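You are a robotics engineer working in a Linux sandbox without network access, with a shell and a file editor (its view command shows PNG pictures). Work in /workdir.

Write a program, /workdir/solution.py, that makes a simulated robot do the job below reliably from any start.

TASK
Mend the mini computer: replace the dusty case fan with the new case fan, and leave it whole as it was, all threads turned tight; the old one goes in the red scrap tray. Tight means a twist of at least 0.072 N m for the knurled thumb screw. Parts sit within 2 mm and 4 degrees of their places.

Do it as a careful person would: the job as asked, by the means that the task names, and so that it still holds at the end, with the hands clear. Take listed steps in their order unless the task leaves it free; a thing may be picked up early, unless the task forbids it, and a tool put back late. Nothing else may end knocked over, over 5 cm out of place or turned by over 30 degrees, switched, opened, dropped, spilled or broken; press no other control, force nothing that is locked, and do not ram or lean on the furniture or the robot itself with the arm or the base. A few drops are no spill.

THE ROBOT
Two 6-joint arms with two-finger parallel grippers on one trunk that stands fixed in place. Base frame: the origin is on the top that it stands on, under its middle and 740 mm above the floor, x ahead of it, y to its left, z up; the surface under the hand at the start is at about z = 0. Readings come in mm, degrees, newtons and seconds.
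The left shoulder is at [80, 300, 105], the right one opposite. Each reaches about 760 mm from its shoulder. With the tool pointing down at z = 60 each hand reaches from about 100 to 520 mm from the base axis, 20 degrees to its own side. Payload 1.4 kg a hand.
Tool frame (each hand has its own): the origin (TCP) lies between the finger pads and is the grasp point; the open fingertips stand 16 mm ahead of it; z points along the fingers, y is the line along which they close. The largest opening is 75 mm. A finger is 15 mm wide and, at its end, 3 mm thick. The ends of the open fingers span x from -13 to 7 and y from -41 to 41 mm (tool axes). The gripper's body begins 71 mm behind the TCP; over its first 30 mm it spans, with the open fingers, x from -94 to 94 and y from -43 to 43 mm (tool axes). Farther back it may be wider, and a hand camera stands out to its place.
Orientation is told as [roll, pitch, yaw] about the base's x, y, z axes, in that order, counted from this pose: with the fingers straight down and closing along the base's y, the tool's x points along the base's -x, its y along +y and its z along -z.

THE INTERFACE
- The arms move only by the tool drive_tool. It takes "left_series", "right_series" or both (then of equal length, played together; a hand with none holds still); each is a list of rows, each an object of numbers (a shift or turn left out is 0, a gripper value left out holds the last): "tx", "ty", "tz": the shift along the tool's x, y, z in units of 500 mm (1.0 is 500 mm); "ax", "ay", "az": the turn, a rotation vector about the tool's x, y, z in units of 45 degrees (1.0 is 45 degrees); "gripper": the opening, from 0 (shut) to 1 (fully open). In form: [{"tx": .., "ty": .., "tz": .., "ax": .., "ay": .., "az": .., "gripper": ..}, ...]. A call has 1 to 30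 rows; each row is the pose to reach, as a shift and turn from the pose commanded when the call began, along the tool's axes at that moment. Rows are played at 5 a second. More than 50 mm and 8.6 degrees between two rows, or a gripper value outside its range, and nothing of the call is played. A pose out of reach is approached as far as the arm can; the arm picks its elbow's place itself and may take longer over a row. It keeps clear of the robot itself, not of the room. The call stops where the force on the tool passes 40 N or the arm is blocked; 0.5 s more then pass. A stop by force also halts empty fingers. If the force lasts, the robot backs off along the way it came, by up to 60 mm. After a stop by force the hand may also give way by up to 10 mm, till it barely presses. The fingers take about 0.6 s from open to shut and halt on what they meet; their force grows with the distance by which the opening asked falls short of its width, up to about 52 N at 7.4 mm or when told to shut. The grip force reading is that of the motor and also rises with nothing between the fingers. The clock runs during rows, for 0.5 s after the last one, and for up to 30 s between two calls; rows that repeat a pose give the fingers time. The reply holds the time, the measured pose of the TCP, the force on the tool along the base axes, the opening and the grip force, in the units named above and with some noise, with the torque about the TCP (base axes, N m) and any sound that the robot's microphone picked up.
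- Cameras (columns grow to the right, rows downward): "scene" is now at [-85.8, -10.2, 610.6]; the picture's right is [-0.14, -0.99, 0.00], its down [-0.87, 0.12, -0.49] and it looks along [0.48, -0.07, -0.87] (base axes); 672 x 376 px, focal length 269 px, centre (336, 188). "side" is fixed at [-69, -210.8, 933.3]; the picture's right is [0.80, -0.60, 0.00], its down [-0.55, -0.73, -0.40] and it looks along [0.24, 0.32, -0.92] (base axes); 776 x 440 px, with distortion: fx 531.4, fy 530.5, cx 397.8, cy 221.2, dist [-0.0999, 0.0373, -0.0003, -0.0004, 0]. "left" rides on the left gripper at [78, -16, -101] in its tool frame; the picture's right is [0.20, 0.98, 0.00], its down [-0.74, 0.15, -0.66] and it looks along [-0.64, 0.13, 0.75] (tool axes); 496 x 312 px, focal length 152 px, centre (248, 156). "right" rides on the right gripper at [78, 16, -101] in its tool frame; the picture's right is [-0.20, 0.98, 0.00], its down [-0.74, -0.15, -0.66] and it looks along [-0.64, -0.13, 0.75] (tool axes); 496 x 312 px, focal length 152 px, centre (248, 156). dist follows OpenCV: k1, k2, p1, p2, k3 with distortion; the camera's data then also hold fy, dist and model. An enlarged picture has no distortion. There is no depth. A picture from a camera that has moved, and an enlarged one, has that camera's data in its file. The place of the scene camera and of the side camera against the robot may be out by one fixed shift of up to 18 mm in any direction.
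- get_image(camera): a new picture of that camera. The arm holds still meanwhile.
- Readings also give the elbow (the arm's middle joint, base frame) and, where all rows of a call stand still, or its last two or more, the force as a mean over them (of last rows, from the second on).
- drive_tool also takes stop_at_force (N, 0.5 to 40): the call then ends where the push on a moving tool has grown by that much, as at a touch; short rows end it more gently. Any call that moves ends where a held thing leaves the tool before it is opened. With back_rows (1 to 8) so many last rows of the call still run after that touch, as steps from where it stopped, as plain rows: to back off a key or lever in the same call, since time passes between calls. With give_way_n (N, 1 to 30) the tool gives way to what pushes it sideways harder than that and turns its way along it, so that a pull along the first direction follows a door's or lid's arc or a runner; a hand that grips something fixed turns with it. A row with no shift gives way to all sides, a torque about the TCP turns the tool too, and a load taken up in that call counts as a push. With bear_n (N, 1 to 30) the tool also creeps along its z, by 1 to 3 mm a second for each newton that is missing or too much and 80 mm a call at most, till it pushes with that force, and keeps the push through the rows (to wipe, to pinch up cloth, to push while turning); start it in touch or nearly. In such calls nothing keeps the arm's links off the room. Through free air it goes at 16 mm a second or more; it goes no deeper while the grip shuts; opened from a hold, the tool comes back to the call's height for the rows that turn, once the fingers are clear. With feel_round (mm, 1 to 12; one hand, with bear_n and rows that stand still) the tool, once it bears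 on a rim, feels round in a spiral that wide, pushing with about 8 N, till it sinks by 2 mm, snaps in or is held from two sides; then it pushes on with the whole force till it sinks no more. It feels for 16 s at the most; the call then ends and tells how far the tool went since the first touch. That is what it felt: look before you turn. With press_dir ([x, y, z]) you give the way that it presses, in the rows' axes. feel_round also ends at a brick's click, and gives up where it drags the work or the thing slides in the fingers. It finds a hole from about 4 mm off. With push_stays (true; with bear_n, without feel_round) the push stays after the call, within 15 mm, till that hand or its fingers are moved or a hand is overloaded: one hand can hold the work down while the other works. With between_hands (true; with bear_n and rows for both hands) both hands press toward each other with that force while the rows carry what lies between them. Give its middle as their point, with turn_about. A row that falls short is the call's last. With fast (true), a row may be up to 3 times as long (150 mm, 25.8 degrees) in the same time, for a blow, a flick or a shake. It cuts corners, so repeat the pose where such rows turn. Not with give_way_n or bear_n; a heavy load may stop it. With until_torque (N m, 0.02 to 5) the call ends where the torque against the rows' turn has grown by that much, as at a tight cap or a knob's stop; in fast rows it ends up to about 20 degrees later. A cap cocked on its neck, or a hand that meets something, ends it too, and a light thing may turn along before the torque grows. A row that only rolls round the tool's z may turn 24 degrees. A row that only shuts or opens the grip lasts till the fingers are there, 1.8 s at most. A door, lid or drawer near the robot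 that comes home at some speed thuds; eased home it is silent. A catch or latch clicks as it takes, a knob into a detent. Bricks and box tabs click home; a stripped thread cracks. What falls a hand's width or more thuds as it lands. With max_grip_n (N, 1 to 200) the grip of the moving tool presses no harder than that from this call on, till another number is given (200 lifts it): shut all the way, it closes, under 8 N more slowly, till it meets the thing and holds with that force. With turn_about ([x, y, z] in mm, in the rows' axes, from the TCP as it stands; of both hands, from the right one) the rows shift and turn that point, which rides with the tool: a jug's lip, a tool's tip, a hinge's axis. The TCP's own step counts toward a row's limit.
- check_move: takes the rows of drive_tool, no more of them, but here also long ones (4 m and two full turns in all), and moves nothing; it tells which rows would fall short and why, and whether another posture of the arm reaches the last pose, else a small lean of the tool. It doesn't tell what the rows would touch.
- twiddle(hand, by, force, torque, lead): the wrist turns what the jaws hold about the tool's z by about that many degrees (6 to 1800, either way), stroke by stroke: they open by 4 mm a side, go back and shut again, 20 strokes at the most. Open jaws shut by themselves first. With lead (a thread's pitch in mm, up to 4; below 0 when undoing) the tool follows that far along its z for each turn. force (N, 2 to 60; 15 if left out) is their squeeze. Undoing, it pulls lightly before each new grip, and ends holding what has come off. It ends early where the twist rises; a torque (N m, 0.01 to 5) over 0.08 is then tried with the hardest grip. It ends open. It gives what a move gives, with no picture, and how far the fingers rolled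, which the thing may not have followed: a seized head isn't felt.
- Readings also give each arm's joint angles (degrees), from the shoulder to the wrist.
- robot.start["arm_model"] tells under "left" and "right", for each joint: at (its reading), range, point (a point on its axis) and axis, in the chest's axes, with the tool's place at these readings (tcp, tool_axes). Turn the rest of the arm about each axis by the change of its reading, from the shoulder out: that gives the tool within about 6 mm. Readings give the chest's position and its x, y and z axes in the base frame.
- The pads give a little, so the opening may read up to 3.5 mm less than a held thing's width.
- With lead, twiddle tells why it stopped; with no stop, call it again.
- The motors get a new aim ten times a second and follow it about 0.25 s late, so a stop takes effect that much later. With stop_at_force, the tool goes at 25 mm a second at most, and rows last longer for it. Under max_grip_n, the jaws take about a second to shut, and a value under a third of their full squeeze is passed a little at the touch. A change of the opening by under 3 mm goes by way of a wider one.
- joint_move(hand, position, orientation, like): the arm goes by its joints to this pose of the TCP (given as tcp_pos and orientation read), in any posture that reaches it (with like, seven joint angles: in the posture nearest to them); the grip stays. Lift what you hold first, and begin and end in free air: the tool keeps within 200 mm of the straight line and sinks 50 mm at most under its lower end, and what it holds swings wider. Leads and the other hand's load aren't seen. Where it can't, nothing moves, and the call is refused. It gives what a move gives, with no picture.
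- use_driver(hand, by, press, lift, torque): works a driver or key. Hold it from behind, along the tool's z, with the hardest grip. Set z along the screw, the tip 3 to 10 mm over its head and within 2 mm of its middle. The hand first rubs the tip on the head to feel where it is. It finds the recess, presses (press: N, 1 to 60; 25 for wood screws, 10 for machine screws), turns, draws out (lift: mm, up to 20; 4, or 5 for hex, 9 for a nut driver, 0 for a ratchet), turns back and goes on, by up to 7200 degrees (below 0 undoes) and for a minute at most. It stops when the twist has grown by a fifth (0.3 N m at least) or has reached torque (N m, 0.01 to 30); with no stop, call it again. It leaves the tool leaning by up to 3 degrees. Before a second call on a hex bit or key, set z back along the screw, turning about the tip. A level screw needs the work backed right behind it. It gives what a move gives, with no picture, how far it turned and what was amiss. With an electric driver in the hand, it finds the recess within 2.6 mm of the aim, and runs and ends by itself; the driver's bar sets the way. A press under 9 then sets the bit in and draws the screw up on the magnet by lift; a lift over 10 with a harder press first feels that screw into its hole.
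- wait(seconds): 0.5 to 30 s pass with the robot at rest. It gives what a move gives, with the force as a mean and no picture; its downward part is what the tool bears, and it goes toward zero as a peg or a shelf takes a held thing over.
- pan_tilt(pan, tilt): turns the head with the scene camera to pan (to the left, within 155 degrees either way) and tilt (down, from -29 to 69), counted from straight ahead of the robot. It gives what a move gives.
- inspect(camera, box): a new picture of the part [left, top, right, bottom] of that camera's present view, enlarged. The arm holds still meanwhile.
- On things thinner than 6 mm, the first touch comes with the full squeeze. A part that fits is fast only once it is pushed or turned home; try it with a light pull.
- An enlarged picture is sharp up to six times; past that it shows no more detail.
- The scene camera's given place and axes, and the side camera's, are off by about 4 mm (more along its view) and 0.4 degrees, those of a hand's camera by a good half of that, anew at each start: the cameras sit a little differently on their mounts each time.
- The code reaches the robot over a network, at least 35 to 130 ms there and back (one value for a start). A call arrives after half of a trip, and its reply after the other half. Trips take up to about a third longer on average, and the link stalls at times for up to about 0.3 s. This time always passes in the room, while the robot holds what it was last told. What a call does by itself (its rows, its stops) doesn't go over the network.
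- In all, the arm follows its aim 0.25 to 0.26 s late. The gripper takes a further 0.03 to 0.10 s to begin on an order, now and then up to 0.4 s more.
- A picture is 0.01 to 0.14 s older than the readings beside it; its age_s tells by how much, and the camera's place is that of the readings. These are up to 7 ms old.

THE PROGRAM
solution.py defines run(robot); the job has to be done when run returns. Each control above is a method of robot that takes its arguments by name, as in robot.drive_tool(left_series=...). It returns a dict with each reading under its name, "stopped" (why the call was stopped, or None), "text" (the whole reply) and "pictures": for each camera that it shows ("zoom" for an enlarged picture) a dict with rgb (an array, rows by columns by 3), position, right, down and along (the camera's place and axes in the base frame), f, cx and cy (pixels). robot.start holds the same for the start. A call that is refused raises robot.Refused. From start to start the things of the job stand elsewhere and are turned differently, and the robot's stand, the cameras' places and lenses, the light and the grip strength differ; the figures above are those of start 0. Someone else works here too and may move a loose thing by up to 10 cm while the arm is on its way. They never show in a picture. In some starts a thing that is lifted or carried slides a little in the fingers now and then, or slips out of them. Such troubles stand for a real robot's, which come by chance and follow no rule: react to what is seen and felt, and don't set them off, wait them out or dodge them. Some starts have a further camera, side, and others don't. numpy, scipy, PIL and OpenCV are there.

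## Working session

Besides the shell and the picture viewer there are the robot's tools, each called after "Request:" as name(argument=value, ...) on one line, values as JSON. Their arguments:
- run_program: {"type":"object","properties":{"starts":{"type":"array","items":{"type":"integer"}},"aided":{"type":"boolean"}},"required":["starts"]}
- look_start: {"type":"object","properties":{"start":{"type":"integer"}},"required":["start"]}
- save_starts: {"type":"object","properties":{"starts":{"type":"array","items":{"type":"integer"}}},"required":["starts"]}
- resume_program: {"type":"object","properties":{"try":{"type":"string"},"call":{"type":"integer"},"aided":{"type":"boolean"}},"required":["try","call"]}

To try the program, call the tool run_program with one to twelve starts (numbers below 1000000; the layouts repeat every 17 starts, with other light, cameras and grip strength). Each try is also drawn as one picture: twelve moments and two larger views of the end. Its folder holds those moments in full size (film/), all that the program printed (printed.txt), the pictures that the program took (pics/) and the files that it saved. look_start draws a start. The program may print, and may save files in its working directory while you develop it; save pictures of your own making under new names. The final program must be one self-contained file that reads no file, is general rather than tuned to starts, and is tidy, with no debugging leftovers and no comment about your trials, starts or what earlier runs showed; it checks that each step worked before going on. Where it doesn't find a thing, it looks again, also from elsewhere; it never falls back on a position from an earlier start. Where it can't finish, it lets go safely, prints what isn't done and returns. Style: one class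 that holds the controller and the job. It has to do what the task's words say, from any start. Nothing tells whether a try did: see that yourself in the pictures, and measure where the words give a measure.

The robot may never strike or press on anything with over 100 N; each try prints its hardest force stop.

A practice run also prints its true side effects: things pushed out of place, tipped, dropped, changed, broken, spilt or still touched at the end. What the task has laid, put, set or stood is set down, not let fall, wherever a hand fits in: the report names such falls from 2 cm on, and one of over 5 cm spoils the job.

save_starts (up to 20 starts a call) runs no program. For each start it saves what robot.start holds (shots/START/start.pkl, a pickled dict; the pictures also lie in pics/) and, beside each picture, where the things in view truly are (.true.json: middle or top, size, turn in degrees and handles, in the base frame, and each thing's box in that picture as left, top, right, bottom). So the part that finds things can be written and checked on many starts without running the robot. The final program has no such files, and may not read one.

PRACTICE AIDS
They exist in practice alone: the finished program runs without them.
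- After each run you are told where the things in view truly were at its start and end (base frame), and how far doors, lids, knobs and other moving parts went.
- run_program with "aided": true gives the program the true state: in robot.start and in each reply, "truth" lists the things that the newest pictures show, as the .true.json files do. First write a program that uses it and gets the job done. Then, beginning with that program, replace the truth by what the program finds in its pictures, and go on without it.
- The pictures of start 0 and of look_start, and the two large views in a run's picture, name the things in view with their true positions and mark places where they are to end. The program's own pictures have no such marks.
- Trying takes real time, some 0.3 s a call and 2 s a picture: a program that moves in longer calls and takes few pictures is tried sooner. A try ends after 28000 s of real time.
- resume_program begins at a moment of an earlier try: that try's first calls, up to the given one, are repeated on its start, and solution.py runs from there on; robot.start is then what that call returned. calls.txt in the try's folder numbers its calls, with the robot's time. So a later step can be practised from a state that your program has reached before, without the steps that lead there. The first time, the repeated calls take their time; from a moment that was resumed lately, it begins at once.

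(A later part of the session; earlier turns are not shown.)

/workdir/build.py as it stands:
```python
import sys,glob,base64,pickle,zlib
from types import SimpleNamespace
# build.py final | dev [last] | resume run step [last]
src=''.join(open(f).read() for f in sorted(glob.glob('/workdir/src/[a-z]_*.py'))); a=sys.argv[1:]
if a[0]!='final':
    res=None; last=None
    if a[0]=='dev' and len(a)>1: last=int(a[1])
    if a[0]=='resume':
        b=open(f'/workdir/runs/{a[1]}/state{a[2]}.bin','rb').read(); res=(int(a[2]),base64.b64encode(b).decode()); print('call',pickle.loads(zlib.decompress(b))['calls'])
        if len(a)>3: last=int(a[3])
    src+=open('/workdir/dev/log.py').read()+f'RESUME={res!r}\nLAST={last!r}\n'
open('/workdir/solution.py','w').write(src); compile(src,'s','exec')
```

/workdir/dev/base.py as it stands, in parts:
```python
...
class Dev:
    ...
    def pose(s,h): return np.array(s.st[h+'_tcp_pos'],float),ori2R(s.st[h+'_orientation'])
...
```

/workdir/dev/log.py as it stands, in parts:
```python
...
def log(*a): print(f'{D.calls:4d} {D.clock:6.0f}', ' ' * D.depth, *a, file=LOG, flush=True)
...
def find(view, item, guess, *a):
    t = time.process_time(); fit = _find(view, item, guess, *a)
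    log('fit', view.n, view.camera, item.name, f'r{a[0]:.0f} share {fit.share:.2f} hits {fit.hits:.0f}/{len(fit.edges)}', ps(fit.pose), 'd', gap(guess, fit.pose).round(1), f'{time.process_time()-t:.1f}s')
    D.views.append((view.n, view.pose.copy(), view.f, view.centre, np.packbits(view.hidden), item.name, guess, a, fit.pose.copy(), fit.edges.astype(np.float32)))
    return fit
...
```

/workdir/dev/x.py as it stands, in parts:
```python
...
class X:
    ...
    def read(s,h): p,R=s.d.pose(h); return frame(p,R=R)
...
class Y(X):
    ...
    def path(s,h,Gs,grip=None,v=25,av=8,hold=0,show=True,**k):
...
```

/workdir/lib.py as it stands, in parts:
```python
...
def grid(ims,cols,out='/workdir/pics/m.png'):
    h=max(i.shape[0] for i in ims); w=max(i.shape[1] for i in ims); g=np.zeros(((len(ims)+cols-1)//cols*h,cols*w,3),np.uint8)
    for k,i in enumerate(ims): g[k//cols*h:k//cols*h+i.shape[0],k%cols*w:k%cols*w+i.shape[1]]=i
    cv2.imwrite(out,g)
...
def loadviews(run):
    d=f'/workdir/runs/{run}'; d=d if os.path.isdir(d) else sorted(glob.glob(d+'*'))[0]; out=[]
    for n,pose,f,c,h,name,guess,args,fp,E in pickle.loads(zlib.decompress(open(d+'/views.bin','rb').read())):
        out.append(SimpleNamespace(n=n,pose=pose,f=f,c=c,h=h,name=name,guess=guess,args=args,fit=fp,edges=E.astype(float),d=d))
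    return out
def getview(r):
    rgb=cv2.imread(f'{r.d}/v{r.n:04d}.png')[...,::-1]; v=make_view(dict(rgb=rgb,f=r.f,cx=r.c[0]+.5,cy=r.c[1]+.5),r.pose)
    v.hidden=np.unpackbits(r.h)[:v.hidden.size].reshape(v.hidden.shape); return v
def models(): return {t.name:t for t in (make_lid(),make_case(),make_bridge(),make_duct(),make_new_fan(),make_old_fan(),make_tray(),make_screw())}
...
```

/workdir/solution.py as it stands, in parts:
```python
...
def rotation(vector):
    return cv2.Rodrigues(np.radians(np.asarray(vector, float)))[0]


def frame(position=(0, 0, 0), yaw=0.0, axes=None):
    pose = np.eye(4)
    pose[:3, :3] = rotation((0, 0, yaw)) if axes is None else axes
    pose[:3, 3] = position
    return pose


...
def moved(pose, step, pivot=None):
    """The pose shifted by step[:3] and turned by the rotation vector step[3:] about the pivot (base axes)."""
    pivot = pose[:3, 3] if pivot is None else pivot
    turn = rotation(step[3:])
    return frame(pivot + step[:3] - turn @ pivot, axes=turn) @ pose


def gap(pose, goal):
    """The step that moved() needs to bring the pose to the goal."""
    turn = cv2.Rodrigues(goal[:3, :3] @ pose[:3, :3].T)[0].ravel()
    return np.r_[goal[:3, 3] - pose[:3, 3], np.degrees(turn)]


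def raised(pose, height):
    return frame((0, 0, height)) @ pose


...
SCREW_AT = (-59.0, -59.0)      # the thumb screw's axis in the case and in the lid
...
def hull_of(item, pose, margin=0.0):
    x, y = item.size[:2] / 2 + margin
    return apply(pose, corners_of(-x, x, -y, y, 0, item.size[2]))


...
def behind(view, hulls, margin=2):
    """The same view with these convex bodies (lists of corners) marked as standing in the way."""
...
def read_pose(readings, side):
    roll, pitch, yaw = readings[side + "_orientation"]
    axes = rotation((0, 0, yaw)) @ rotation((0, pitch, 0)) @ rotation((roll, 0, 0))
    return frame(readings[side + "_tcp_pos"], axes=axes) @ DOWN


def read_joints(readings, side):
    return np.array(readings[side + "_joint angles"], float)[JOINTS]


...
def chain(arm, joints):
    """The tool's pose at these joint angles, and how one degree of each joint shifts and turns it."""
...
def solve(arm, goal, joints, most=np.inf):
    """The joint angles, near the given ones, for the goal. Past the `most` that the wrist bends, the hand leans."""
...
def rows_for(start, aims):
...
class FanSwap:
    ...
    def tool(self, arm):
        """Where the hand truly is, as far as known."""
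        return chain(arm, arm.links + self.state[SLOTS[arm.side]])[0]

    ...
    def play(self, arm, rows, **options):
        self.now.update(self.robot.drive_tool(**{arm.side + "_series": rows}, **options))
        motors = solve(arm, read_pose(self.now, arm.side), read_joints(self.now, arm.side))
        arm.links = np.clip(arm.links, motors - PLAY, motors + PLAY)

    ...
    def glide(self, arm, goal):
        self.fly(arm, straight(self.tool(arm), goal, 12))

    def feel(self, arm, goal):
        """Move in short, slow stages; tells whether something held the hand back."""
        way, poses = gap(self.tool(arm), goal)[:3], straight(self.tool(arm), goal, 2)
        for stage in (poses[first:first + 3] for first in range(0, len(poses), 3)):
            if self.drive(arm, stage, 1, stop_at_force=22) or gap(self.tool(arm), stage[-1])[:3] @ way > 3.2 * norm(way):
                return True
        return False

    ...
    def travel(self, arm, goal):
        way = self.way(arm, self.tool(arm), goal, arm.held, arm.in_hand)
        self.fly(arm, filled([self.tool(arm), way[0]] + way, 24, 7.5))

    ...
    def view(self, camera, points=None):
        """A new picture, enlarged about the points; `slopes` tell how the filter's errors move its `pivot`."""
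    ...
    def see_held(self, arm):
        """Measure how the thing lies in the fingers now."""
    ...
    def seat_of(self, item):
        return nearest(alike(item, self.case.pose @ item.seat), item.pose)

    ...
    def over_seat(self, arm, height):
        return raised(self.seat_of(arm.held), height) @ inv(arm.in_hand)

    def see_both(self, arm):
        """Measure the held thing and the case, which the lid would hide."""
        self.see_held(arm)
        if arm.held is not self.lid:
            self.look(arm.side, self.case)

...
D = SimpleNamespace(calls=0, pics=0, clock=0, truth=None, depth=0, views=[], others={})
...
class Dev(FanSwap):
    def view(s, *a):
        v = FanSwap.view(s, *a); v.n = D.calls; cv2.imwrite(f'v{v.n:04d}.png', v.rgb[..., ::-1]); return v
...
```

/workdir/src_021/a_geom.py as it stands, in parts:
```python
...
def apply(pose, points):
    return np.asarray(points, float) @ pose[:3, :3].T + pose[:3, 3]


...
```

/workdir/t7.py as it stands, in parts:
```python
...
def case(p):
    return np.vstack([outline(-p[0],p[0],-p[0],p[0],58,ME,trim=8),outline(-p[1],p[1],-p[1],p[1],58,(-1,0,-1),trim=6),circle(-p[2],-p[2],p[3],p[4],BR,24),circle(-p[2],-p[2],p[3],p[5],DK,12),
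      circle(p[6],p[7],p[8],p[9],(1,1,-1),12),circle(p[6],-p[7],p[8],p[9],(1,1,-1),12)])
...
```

View /workdir/pics/m.png

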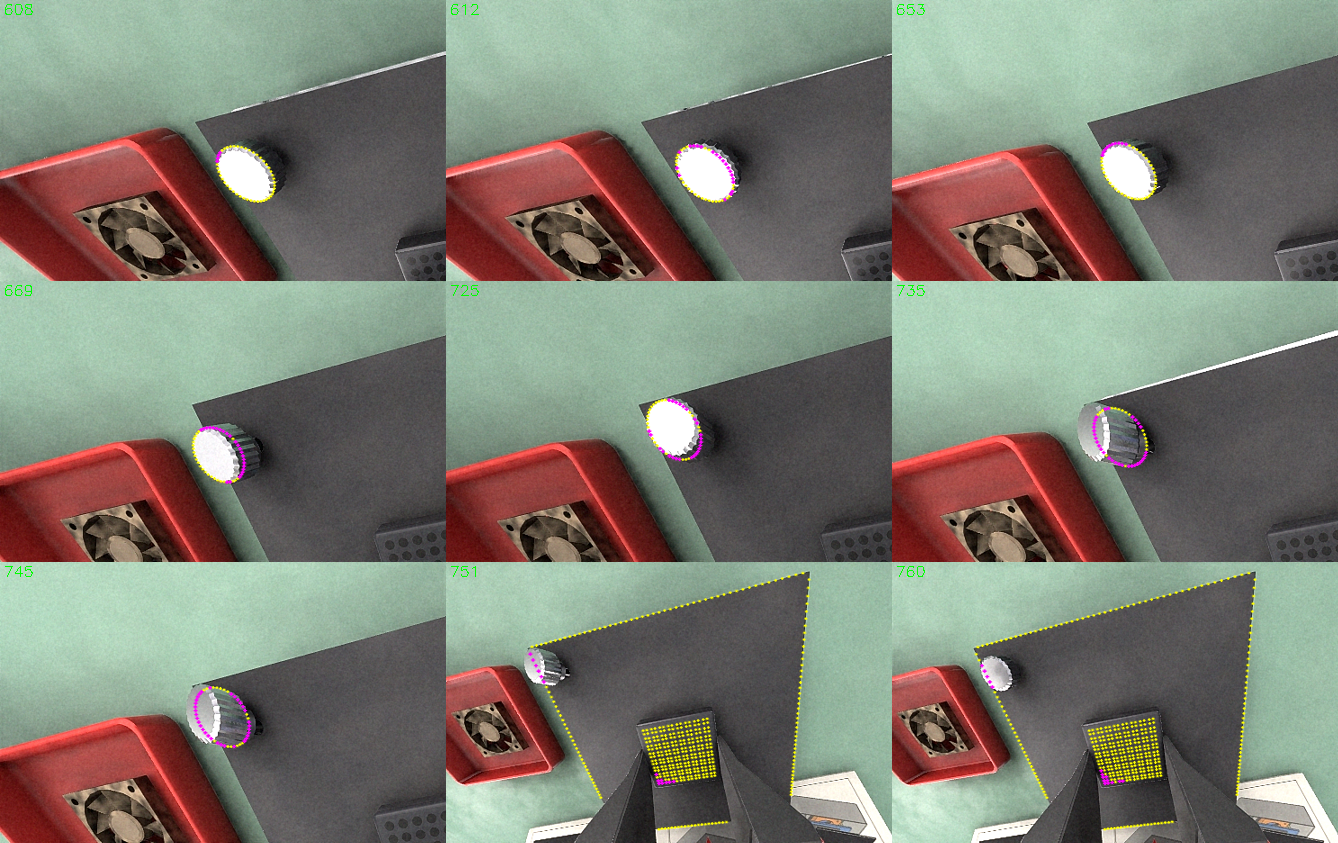

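```bash
cd /workdir && cat > bias2.py <<'E'
from lib import *
M=models(); lid,screw=M['lid'],M['thumb screw']
for d in sorted(glob.glob('runs/0[12]*')):
    run=d[5:]
    if not os.path.exists(d+'/views.bin') or 'STEP 10' not in open(d+'/log.txt').read(): continue
    try: R=loadviews(run)
    except Exception: continue
    steps={int(l.split('STEP')[1].split()[0]):int(l.split()[0]) for l in open(R[0].d+'/log.txt') if 'STEP' in l}
    out=[]
    for st,sl in ((1,slice(0,3)),(10,slice(-3,None))):
        rs=[r for r in R if r.name=='lid' and r.pose[2,3]<400 and max(k for k,c in steps.items() if c<=r.n)==st][sl]
        for r in rs:
            v=getview(r); place=r.fit@inv(lid.seat)@screw.seat
            f=find(v,screw,place,4,0,0.01,0.01); out.append('%d:%.2f%s'%(st,f.share,apply(inv(place),f.pose[:3,3])[:2].round(1)))
    print(run,*out)
E
python3 bias2.py; grep -B1 EXP runs/026_start9/log.txt | grep TRUTH | sed -E 's/ +/ /g' | grep -o "lid\[[^;]*\|compu\[[^;]*" | paste - - | head -40 | tr '\n' '|'
```

```text
021_start6 1:0.97[-0.3 -0.2] 1:0.61[-0.2  0.1] 1:0.69[-0.  -0.1] 10:0.74[ 0.4 -0.3] 10:0.82[ 0.2 -0.3] 10:0.86[ 0.1 -0.5]
024_start12 1:0.95[-0.2 -0.2] 1:0.74[-0.2  0.1] 1:0.83[-0.1 -0.4] 10:0.74[ 0.5 -0.3] 10:0.84[ 0.2 -0.2] 10:0.83[ 0.1 -0.2]
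024_start13 1:0.97[-0.  -0.2] 1:0.69[-0.  -0.1] 1:0.68[ 0.1 -0.1] 10:0.24[-0.7  1.5] 10:0.30[-2.   2.4] 10:0.27[-4.2 -3.5]
024_start14 1:0.89[-0.2 -0. ] 1:0.71[0.1 0.2] 1:0.64[0.1 0.1] 10:0.85[-0.3  0.2] 10:0.79[6.6 0. ] 10:0.83[0.  0.1]
024_start15 1:0.93[ 0. -0.] 1:0.69[0.3 0.1] 1:0.73[ 0.3 -0. ] 10:0.92[-0.1 -0.3] 10:0.87[-0.1 -0.3] 10:0.89[-0.1 -0.3]
024_start4 1:0.89[-0.5 -0.2] 1:0.78[-0.4  0.1] 1:0.71[-0.2 -0.1] 10:0.75[ 0.1 -0.1] 10:0.74[ 6.5 -0. ] 10:0.81[0.4 0. ]
024_start9 1:0.94[ 0.1 -0.1] 1:0.65[0.4 0.2] 1:0.70[ 0.4 -0.1] 10:0.25[2.7 4.4] 10:0.29[ 3.5 -1.7] 10:0.25[-2.6 -1. ]
026_start9
lid[266, 30, 74]y-90t1	compu[265, 30, 29]y-90|lid[266, 29, 70]y-90t1	compu[265, 30, 29]y-90|lid[265, 31, 67]y-90t1	compu[265, 30, 29]y-90|lid[265, 31, 73]y-90t1	compu[265, 30, 29]y-90|lid[265, 31, 70]y-90	compu[265, 30, 29]y-90|lid[265, 31, 70]y-90	compu[265, 30, 29]y-90|lid[265, 31, 69]y-90t1	compu[265, 30, 29]y-90|lid[265, 30, 66]y-90t1	compu[265, 30, 29]y-90|lid[266, 30, 66]y-90t1	compu[265, 30, 29]y-90|lid[267, 31, 73]y-90t1	compu[265, 30, 29]y-90|lid[267, 31, 69]y-90	compu[265, 30, 29]y-90|lid[267, 31, 67]y-90	compu[265, 30, 29]y-90|lid[267, 31, 68]y-90t1	compu[265, 30, 29]y-90|lid[266, 30, 66]y-90t1	compu[265, 30, 29]y-90|lid[265, 30, 65]y-90t1	compu[265, 30, 29]y-90|lid[267, 32, 74]y-90	compu[266, 29, 29]y-89|lid[265, 31, 68]y-90t1	compu[266, 29, 29]y-89|lid[265, 30, 66]y-90t1	compu[266, 29, 29]y-89|lid[266, 31, 73]y-90	compu[266, 29, 29]y-89|lid[267, 31, 69]y-90	compu[266, 29, 29]y-89|lid[265, 31, 74]y-90	compu[266, 29, 29]y-89|lid[265, 32, 70]y-90	compu[266, 29, 29]y-89|lid[265, 32, 69]y-90	compu[266, 29, 29]y-89|lid[264, 31, 67]y-90	compu[266, 29, 29]y-89|lid[268, 32, 73]y-90	compu[266, 29, 29]y-89|lid[268, 31, 68]y-90	compu[266, 29, 29]y-89|lid[269, 33, 69]y-90	compu[266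, 29, 29]y-89|lid[267, 33, 74]y-90	compu[266, 29, 29]y-89|lid[267, 33, 69]y-90	compu[266, 29, 29]y-89|lid[267, 33, 68]y-90	compu[266, 29, 29]y-89|lid[267, 33, 68]y-90	compu[266, 29, 29]y-89|lid[266, 34, 68]y-90	compu[266, 29, 29]y-89|lid[267, 30, 75]y-90	compu[266, 29, 29]y-89|lid[268, 31, 68]y-90t1	compu[266, 29, 29]y-89|lid[267, 32, 74]y-90	compu[266, 29, 29]y-89|
```

```bash
cd /workdir && ls runs | head -30 | tr '\n' ' '; ls pics | head -50 | tr '\n' ' '; ls *.py | tr '\n' ' '
```

```text
002_start16 003_start16 004_start10 004_start16 004_start3 005_start3 006_start3 007_start3 008_start3 009_start3 010_start3 011_start3 012_start3 013_start3 014_start10 014_start3 015_start10 015_start3 016_start3 017_start3 018_start3 019_start3 019_start7 020_start11 020_start14 020_start2 020_start3 020_start5 020_start7 021_start1 a.png b.png m.png m4.png m9.png sc0.png sc1.png sc2.png bias.py bias2.py build.py e1.py ed.py kin.py lib.py mont.py mp.py reg.py show.py smoke.py solution.py summ.py t1.py t10.py t11.py t12.py t13.py t14.py t2.py t3.py t4.py t5.py t6.py t7.py t8.py t9.py 
```

```bash
cd /workdir && cat > dev/exp_screw.py <<'E'

def insert(self, arm):
    item = arm.held; rng = np.random.default_rng(1)
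    self.see_both(arm)
    def motors(): return solve(arm, read_pose(self.now, arm.side), read_joints(self.now, arm.side))
    def tip(): return apply(read_pose(self.now, arm.side) @ arm.in_hand, (*SCREW_AT, 0))
    def go(aim, n=2, **k):
        self.play(arm, rows_for(arm.aim, [aim] * n), **k); arm.aim = aim
    for mode in 'ABCD':
        for trial in range(4):
            self.glide(arm, self.over_seat(arm, 40) @ frame((*rng.normal(0, 3, 2), 0)))
            self.glide(arm, self.over_seat(arm, 30))
            m0, t0 = motors(), tip(); a = solve(arm, arm.aim, m0)
            log('EXP', mode, 'lead', a - m0, 'F', self.now[arm.side + '_force'], self.now[arm.side + '_wrist_torque'])
            if mode == 'A': a = m0.copy()
            for k in range(3 if mode == 'C' else 6):
                if mode in 'AB' and k: a = a + np.array([0, 0.25, 0, 0, 0, 0])
                go(raised(arm.aim, -1.5) if mode == 'D' else chain(arm, a)[0])
                log('EXP', mode, k, 'tip', tip() - t0, 'j', motors() - m0)
    self.travel(arm, self.over_seat(arm, 11)); self.glide(arm, self.over_seat(arm, 11))
    self.view('scene', hull_of(self.lid, self.seat_of(item), 20))
    self.view('scene', hull_of(self.screw, self.case.pose @ self.screw.seat, 5))
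    raise SystemExit
Dev.insert = insert
E
python3 build.py resume 024_start9 9 10 && cat dev/exp_screw.py >> solution.py
```

```text
call 558
```

Request:
resume_program(try="024_start9", call=558, aided=true)

```text
start 9: the program ran to its end; ended at 1056 s after 159 calls; force stops 0; side effects: pc lid is still touched; picture: runs/027_start9/film.png
truly, at the start (base frame, mm): new case fan middle [204.0, 158.0, 5.0], turned -32.0 degrees; mini computer lid middle [265.0, 30.0, 63.0], turned -90.0 degrees; knurled thumb screw middle [206.0, -29.0, 63.0], turned -90.0 degrees; scrap top [240.0, -170.0, 4.0], turned -90.0 degrees; green cross screwdriver middle [381.0, 385.0, 70.0], turned -90.0 degrees; screwdriver foot middle [380.0, 385.0, 20.0], turned -90.0 degrees; netbook blower middle [288.0, 380.0, 4.0], turned -90.0 degrees; red scrap tray middle [240.0, -170.0, 15.0], turned -90.0 degrees; screw rail middle [200.0, 365.0, 9.0], turned -90.0 degrees; flat netbook battery middle [290.0, 492.0, 17.0], turned 0.0 degrees; battery rest middle [290.0, 485.0, 6.0], turned 0.0 degrees; leaflet middle [466.0, -4.0, 133.0], turned -86.0 degrees; mini computer middle [265.0, 30.0, 29.0], turned -90.0 degrees; black pack lid middle [345.0, -660.0, 14.0], turned -90.0 degrees; nickel contact plate middle [167.0, -590.0, 15.0], turned -90.0 degrees; green guard board middle [222.0, -650.0, 15.0], turned -90.0 degrees
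truly, at the end (base frame, mm): new case fan middle [243.0, 42.0, 25.0], turned 0.0 degrees; orange air duct middle [273.0, 42.0, 35.0], turned -90.0 degrees; blue drive bridge middle [253.0, 29.0, 49.0], turned -90.0 degrees; mini computer lid middle [266.0, 30.0, 70.0], turned -90.0 degrees; knurled thumb screw middle [207.0, -28.0, 71.0], turned 96.0 degrees; dusty case fan middle [242.0, -170.0, 9.0], turned -90.0 degrees; scrap top [240.0, -170.0, 4.0], turned -90.0 degrees; mini computer middle [265.0, 30.0, 29.0], turned -90.0 degrees; leaflet middle [466.0, -4.0, 133.0], turned -86.0 degrees; red scrap tray middle [240.0, -170.0, 15.0], turned -90.0 degrees; flat netbook battery middle [290.0, 492.0, 17.0], turned 0.0 degrees; screw rail middle [200.0, 365.0, 9.0], turned -90.0 degrees; netbook blower middle [288.0, 380.0, 4.0], turned -90.0 degrees; blue netbook middle [285.0, 700.0, 13.0], turned -90.0 degrees; green cross screwdriver middle [381.0, 385.0, 70.0], turned -90.0 degrees; screwdriver foot middle [380.0, 385.0, 20.0], turned -90.0 degrees
```

```bash
cd /workdir && grep EXP runs/027_start9/log.txt | sed -E 's/ +/ /g; s/\.0,/,/g; s/.*EXP//' | cut -c1-150; python3 - <<'E'
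from lib import *
fs=sorted(glob.glob('/workdir/runs/027_start9/v*.png'))[-2:]
grid([cv2.imread(f) for f in fs],2)
E
```

```text
 A lead [-0.03 -0.16 0.07 -0.1 -0.6 -0.48] F [3.6, 6.2, 1.6] [-0.03, -0.05, -0.05]
 A 0 tip [0.56 0.4 0.7 ] j [ 0.01 0.13 -0.4 0.21 0.09 0. ]
 A 1 tip [0.3 0.4 0.1] j [-0. 0.14 -0.23 0.09 0. 0. ]
 A 2 tip [-0.47 -0.21 -1.2 ] j [ 0.05 0.12 0.16 -0.06 0.03 0.04]
 A 3 tip [ 0.13 0.89 -1.5 ] j [ 0.07 0.44 -0.26 0.04 0.03 0.07]
 A 4 tip [-0.25 1.1 -3.51] j [ 0.19 0.78 -0.24 -0.02 0.11 0.08]
 A 5 tip [-0.39 0.76 -5.61] j [ 0.22 1.21 -0.28 0.04 0.15 0.01]
 A lead [-0.06 0.12 0.28 -0.34 -0.61 0.15] F [0.1, -0.3, 1.1] [-0.05, -0.06, 0.0]
 A 0 tip [-0.25 0.09 0.2 ] j [ 0.1 -0.05 -0.01 0.01 0.08 -0.01]
 A 1 tip [-0.1 -0.1 0. ] j [ 0. -0.04 0.06 -0.02 0. 0. ]
 A 2 tip [-0.27 -0.67 -1.3 ] j [0.01 0.15 0.15 0.01 0.08 0.01]
 A 3 tip [-0.69 -1.02 -2.3 ] j [-0.03 0.22 0.37 -0.09 -0.04 -0.02]
 A 4 tip [-0.75 -0.94 -3.5 ] j [ 0. 0.47 0.33 -0.08 -0.01 -0. ]
 A 5 tip [-0.92 -0.95 -4.4 ] j [ 0.03 0.69 0.27 -0.02 0.01 0.02]
 A lead [-0.03 0.06 0.14 -0.43 -0.38 -0.44] F [0.3, 1.8, -0.8] [-0.05, -0.04, -0.05]
 A 0 tip [-0.14 0.1 -0.2 ] j [ 0.07 -0.07 0.12 -0.1 0.09 0.06]
 A 1 tip [-0. 0.14 -0.4 ] j [ 0.04 0.12 -0.08 0.04 0.06 0.03]
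 A 2 tip [ 0.37 0.61 -0.8 ] j [ 0.03 0.07 0.04 -0.17 0.09 0.12]
 A 3 tip [ 0.44 0.34 -3.2 ] j [-0.01 0.4 0.21 -0.31 0.08 0.09]
 A 4 tip [ 0.74 0.64 -3.4 ] j [-0.01 0.5 0.1 -0.3 0.08 0.08]
 A 5 tip [ 1.25 1.11 -5.4 ] j [-0.05 1.24 -0.4 -0.04 0.04 0.04]
 A lead [ 0.02 -0.33 0.38 -0.38 0.27 -0.34] F [5.2, 6.8, 1.4] [0.05, 0.07, 0.01]
 A 0 tip [-0.36 0.04 -0.1 ] j [ 0.03 0.12 -0.1 0.12 -0.03 0.03]
 A 1 tip [-0.26 0.24 -0.2 ] j [ 0.04 0.17 -0.16 0.13 -0.03 0.04]
 A 2 tip [ 0.79 0.56 -1.3 ] j [-0.12 0.41 -0.23 0.02 -0.12 -0.01]
 A 3 tip [ 0.58 -0. -2. ] j [-0.12 0.34 0.05 -0.11 -0.06 -0.01]
 A 4 tip [ 0.56 0.63 -4.2 ] j [-0.07 0.85 -0.11 -0.11 -0.07 0.04]
 A 5 tip [-0.94 -1.06 -5.89] j [-0.01 0.96 0.31 -0.05 -0.06 -0.01]
 B lead [-0.08 -0.19 0.12 -0.32 0.29 -0.17] F [5.1, 6.7, 1.0] [0.03, 0.06, -0.01]
 B 0 tip [ 0. -0.1 0. ] j [-0.01 -0.02 0.03 -0.01 -0. -0.01]
 B 1 tip [ 0.26 -0. -1.8 ] j [ 0.01 -0.07 0.48 -0.46 0.09 0.01]
 B 2 tip [ 0.61 0.31 -1.8 ] j [-0.06 0.08 0.29 -0.37 0. 0.04]
 B 3 tip [ 0.04 -0.3 -4.2 ] j [-0.04 0.07 0.92 -0.77 0.03 0.06]
 B 4 tip [ 1.74 0.5 -4.4 ] j [-0.17 0.51 0.3 -0.58 0.02 -0.07]
 B 5 tip [ 0.83 0.58 -4.9 ] j [-0. 0.58 0.34 -0.53 0.13 0.08]
 B lead [ 0.07 -0.19 0.14 -0.26 -0.54 -0.39] F [4.3, 6.8, 1.1] [-0.08, -0.05, -0.04]
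 B 0 tip [0. 0. 0.] j [0. 0. 0. 0. 0. 0.]
 B 1 tip [-0.27 0.49 -1.8 ] j [ 0.05 0.11 0.29 -0.34 -0.09 -0.04]
 B 2 tip [ 1.06 1.31 -1. ] j [ 0. 0.18 -0.11 -0.29 -0.03 -0.1 ]
 B 3 tip [ 1.42 2.38 -2.2 ] j [ 0.04 0.8 -0.68 -0.06 -0.1 -0.15]
 B 4 tip [ 0.76 1.63 -2.7 ] j [ 0.04 0.69 -0.34 -0.15 -0.13 -0.15]
 B 5 tip [ 1.19 2.45 -4.6 ] j [ 0.1 1.26 -0.7 -0.06 -0.04 -0.1 ]
 B lead [ 0.03 -0.18 0.06 -0.21 -0.53 0.34] F [5.5, 5.9, 1.3] [-0.07, -0.08, 0.05]
 B 0 tip [0. 0. 0.] j [0. 0. 0. 0. 0. 0.]
 B 1 tip [ 0.1 0.56 -0.8 ] j [ 0.01 0.01 0.16 -0.25 -0.05 0.01]
 B 2 tip [ 0.77 1.22 -0.9 ] j [ 0. 0.08 0.01 -0.32 -0.02 0.01]
 B 3 tip [ 1.4 2.4 -1.7] j [ 0.04 0.69 -0.66 -0.03 0. 0.04]
 B 4 tip [-0.35 -0.08 -3.9 ] j [-0. 0.6 0.21 -0.17 -0.07 0. ]
 B 5 tip [-0.35 0.17 -5. ] j [ 0.02 0.7 0.33 -0.31 -0.01 0.12]
 B lead [ 0.1 -0.2 0. -0.18 -0.43 -0.25] F [5, 5.6, 0.2] [-0.08, -0.07, -0.06]
 B 0 tip [0. 0. 0.] j [-0. -0. 0. -0. -0. -0.]
 B 1 tip [ 0.2 0.3 -0.9] j [ 0. 0.07 0.1 -0.17 0. 0. ]
 B 2 tip [0.82 1.76 0.1 ] j [ 0.08 0.1 -0.29 -0.16 0.01 -0.02]
 B 3 tip [ 0.13 1.69 -1.8 ] j [ 0.11 0.43 -0.2 -0.18 -0.08 0.01]
 B 4 tip [ 0.53 1.83 -2.7 ] j [ 0.1 0.6 -0.24 -0.22 -0.03 0. ]
 B 5 tip [ 0.3 2.02 -3.8 ] j [ 0.11 0.91 -0.36 -0.14 -0.09 0.02]
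 C lead [ 0.01 -0.09 0.13 -0.3 0.31 0.06] F [5.7, 6.4, 1.9] [0.04, 0.08, -0.02]
 C 0 tip [0. 0. 0.] j [0. 0. 0. 0. 0. 0.]
 C 1 tip [-0.1 0. 0. ] j [ 0.01 -0.02 0.02 -0.01 0. 0.01]
 C 2 tip [-0.1 0. 0. ] j [ 0.01 -0.02 0.02 -0.01 0. 0.01]
 C lead [ 0.02 -0.37 0.38 -0.48 0.33 0.35] F [3.5, 3.7, -0.5] [0.04, 0.02, 0.02]
 C 0 tip [0. 0. 0.1] j [-0. 0. -0.03 0.02 -0. 0. ]
 C 1 tip [0. 0. 0.1] j [-0. 0. -0.03 0.02 -0. 0. ]
 C 2 tip [0. 0. 0.1] j [-0. 0. -0.03 0.02 -0. 0. ]
 C lead [-0.01 -0.19 0.01 -0.13 -0.53 0.1 ] F [6.4, 6.7, 1.1] [-0.05, -0.02, 0.0]
 C 0 tip [-0.1 0. 0. ] j [ 0.01 -0.02 0.02 -0.01 0. 0.01]
 C 1 tip [-0.1 0. 0. ] j [ 0.01 -0.02 0.02 -0.01 0. 0.01]
 C 2 tip [-0.1 0. 0.1] j [ 0.01 -0.01 -0. 0.02 0. 0.01]
 C lead [-0.02 -0.06 -0.18 -0.01 -0.21 -0.31] F [4.6, 6.7, 1.2] [0.02, -0.02, -0.02]
 C 0 tip [ 0. -0.1 0. ] j [-0.01 -0.02 0.03 -0.01 -0. -0.01]
 C 1 tip [ 0. -0.1 0. ] j [-0.01 -0.02 0.03 -0.01 -0. -0.01]
 C 2 tip [ 0. -0.1 0. ] j [-0.01 -0.02 0.03 -0.01 -0. -0.01]
 D lead [-0.02 -0.05 -0.23 -0.08 0.27 0.29] F [4.7, 6.4, 1.7] [0.03, 0.04, 0.05]
 D 0 tip [-0. -0.26 -1. ] j [ 0. 0.02 0.21 -0.15 0.05 0. ]
 D 1 tip [ 0.67 0.11 -2.1 ] j [-0.05 -0.02 0.47 -0.51 0.09 0.05]
 D 2 tip [ 0.41 0.15 -4. ] j [-0.03 0.07 0.83 -0.81 0.06 0.07]
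 D 3 tip [ 0.5 0.5 -4.8] j [-0.02 0.06 1. -1.06 -0. -0.01]
 D 4 tip [ 0.46 0.86 -6.5 ] j [ 0.03 -0.07 1.54 -1.6 0.03 0.03]
 D 5 tip [ 0.56 0.96 -8.2 ] j [ 0.03 -0.07 1.92 -1.99 0.03 0.03]
 D lead [ 0.06 0.2 -0.03 -0.16 0.47 0.38] F [2, 1, 1.2] [-0.01, 0.01, 0.06]
 D 0 tip [-0.1 -0.3 -2. ] j [-0.01 -0.13 0.66 -0.52 -0. -0.01]
 D 1 tip [-0.25 -0.54 -3.3 ] j [-0.05 -0.1 0.96 -0.73 -0.03 0.05]
 D 2 tip [-0.16 -1. -6.4 ] j [-0.08 -0.15 1.75 -1.38 0.02 0.02]
 D 3 tip [-0.06 -0.9 -6.4 ] j [-0.08 -0.11 1.7 -1.36 0.02 0.02]
 D 4 tip [-0.35 0.26 -6.8 ] j [ 0.02 -0.03 1.65 -1.49 -0.02 0.13]
 D 5 tip [ -0.26 -0.6 -10.1 ] j [-0.03 -0.15 2.59 -2.23 0.03 0.06]
 D lead [-0.07 -0.14 -0.03 -0.11 0.34 -0.28] F [4.5, 6.8, 1.5] [0.02, 0.06, -0.03]
 D 0 tip [-0.1 -0.76 -0.9 ] j [-0.03 -0.1 0.37 -0.18 0.05 -0.03]
 D 1 tip [ 0.46 0.06 -2. ] j [-0.03 -0.14 0.61 -0.61 0.03 -0.04]
 D 2 tip [ 0.3 0.1 -2.1] j [-0.03 0.01 0.46 -0.47 -0. -0.03]
 D 3 tip [ 0.04 -0.46 -4.3 ] j [-0.06 -0.03 1.09 -0.91 -0.03 -0.05]
 D 4 tip [ 0.41 0.21 -5.6 ] j [-0.05 -0.06 1.37 -1.31 0. 0.05]
 D 5 tip [ 0.5 0.4 -8.1] j [-0.02 -0.03 1.89 -1.86 -0. -0.02]
 D lead [-0.09 0.11 0.19 -0.3 -0.36 -0.48] F [-3.5, -3.6, -3.1] [-0.02, -0.06, -0.07]
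 D 0 tip [ 0.2 -0.2 -1.7] j [-0.04 -0.06 0.47 -0.41 -0. -0.04]
 D 1 tip [ 0.6 -0.2 -2.2] j [-0.08 -0.01 0.51 -0.5 -0.01 -0.08]
 D 2 tip [ 0.4 0.1 -5.1] j [-0.04 -0.05 1.23 -1.19 -0. -0.04]
 D 3 tip [-0.07 -0.61 -6.5 ] j [-0.03 -0.03 1.6 -1.34 0.02 -0.04]
 D 4 tip [-0.06 0.45 -7.5 ] j [ 0.03 0.07 1.66 -1.59 -0.03 0.03]
 D 5 tip [ 0.54 0.35 -9.6 ] j [-0.05 0.1 2.09 -2.05 -0.03 -0.04]
```

View /workdir/pics/m.png

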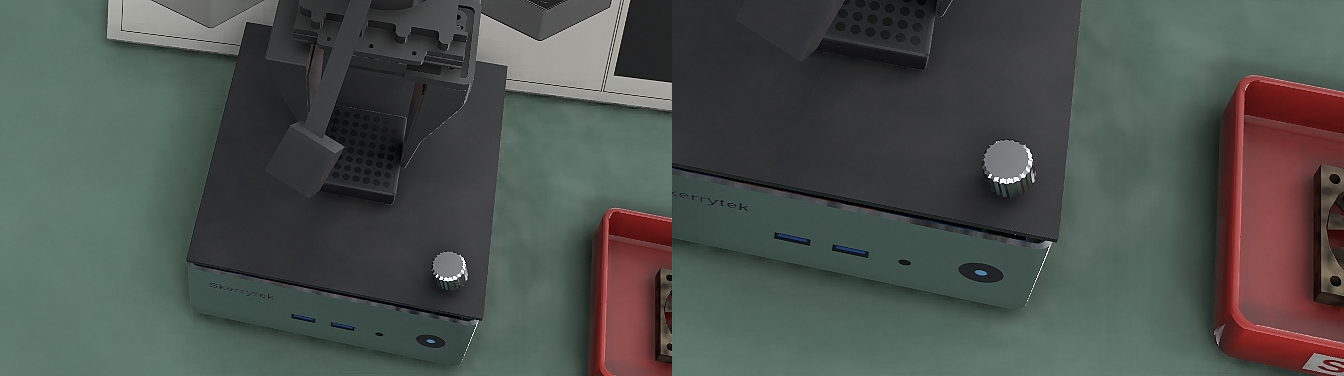

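```bash
cd /workdir && cat > dev/exp_screw.py <<'E'

def insert(self, arm):
    item = arm.held; rng = np.random.default_rng(1)
    def nudge(shift):
        aim = frame(shift) @ arm.aim
        self.play(arm, rows_for(arm.aim, [aim] * 2)); arm.aim = aim
    def offset(camera, item, pose, height, hulls=()):
        view = behind(self.view(camera, hull_of(self.screw, raised(self.case.pose @ self.screw.seat, 8), 25)), hulls)
        fit = find(view, item, pose, 8, 0, height, 0.01)
        return gap(pose, fit.pose)[:3] * (1 if fit.share > 0.5 else np.nan)
    def hung(): return self.tool(arm) @ arm.in_hand @ inv(self.lid.seat) @ self.screw.seat
    def T(): return [(t['centre'], t['tilt']) for t in D.truth if 'thumb' in t['name'] or 'r lid' in t['name']]
    for aside in ((0, 0), (0, 0), (0.9, 0), (-0.9, 0), (0, 0.9), (0, -0.9), (0, 0), (0, 0), (0,-2.5), (0, 0)):
        self.glide(arm, self.over_seat(arm, 55))
        self.see_held(arm)
        hole = offset('scene', self.case, self.case.pose, 0.01, [hull_of(self.lid, self.lid.pose)])
        self.glide(arm, self.over_seat(arm, 22))
        self.glide(arm, self.over_seat(arm, 15))
        h0 = offset(arm.side, self.screw, hung(), 3)
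        log('EXP ---', aside, 'hole', hole, 'hang', h0)
        for k in range(20):
            est = gap(self.case.pose @ self.screw.seat, hung())[:3]
            off = est + offset('scene', self.screw, hung(), 0.01) - hole
            d = offset(arm.side, self.screw, hung(), 3) - h0 if off[2] < 9 else np.zeros(3)
            log('EXP', 'est', est, 'off', off[:2], 'd', d, T())
            if aside[1] < -2:
                if off[2] < 4.3: break
            elif not (d[2] < 1 and norm(d) < 2.5) or off[2] < 6: break
            off[:2] -= aside
            nudge(np.r_[-0.5 * np.nan_to_num(off[:2]) * (off[2] > 8), 0 if 8 < off[2] < 10.5 and norm(off[:2]) > 0.6 else -1.2])
        self.feel(arm, self.over_seat(arm, 12))
        if aside[1] < -2:
            log('EXP lifted', offset(arm.side, self.screw, hung(), 3), T())
            middle = self.over_seat(arm, 55)
            for a in range(0, 361, 60):
                self.glide(arm, moved(middle, np.r_[0, 0, 0, rotation((0, 0, a)) @ (15, 0, 0)]))
                self.view(arm.side); log('EXP rock', a, T())
    raise SystemExit
Dev.insert = insert
E
python3 build.py resume 024_start9 9 10 && cat dev/exp_screw.py >> solution.py
```

```text
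call 558
```

Request:
resume_program(try="024_start9", call=558, aided=true)

```text
start 9: the program ran to its end; ended at 1167 s after 409 calls; force stops 0; side effects: pc lid is still touched; picture: runs/028_start9/film.png
truly, at the start (base frame, mm): new case fan middle [204.0, 158.0, 5.0], turned -32.0 degrees; mini computer lid middle [265.0, 30.0, 63.0], turned -90.0 degrees; knurled thumb screw middle [206.0, -29.0, 63.0], turned -90.0 degrees; scrap top [240.0, -170.0, 4.0], turned -90.0 degrees; green cross screwdriver middle [381.0, 385.0, 70.0], turned -90.0 degrees; screwdriver foot middle [380.0, 385.0, 20.0], turned -90.0 degrees; netbook blower middle [288.0, 380.0, 4.0], turned -90.0 degrees; red scrap tray middle [240.0, -170.0, 15.0], turned -90.0 degrees; screw rail middle [200.0, 365.0, 9.0], turned -90.0 degrees; flat netbook battery middle [290.0, 492.0, 17.0], turned 0.0 degrees; battery rest middle [290.0, 485.0, 6.0], turned 0.0 degrees; leaflet middle [466.0, -4.0, 133.0], turned -86.0 degrees; mini computer middle [265.0, 30.0, 29.0], turned -90.0 degrees; black pack lid middle [345.0, -660.0, 14.0], turned -90.0 degrees; nickel contact plate middle [167.0, -590.0, 15.0], turned -90.0 degrees; green guard board middle [222.0, -650.0, 15.0], turned -90.0 degrees
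truly, at the end (base frame, mm): new case fan middle [243.0, 42.0, 25.0], turned 0.0 degrees; orange air duct middle [273.0, 42.0, 35.0], turned -90.0 degrees; blue drive bridge middle [253.0, 29.0, 49.0], turned -90.0 degrees; mini computer lid middle [266.0, 30.0, 75.0], turned -90.0 degrees; knurled thumb screw middle [207.0, -28.0, 76.0], turned 106.0 degrees; dusty case fan middle [242.0, -170.0, 9.0], turned -90.0 degrees; scrap top [240.0, -170.0, 4.0], turned -90.0 degrees; mini computer middle [265.0, 30.0, 29.0], turned -90.0 degrees; leaflet middle [466.0, -4.0, 133.0], turned -86.0 degrees; red scrap tray middle [240.0, -170.0, 15.0], turned -90.0 degrees; flat netbook battery middle [290.0, 492.0, 17.0], turned 0.0 degrees; screw rail middle [200.0, 365.0, 9.0], turned -90.0 degrees; netbook blower middle [288.0, 380.0, 4.0], turned -90.0 degrees; blue netbook middle [285.0, 700.0, 13.0], turned -90.0 degrees; green cross screwdriver middle [381.0, 385.0, 70.0], turned -90.0 degrees; screwdriver foot middle [380.0, 385.0, 20.0], turned -90.0 degrees
```

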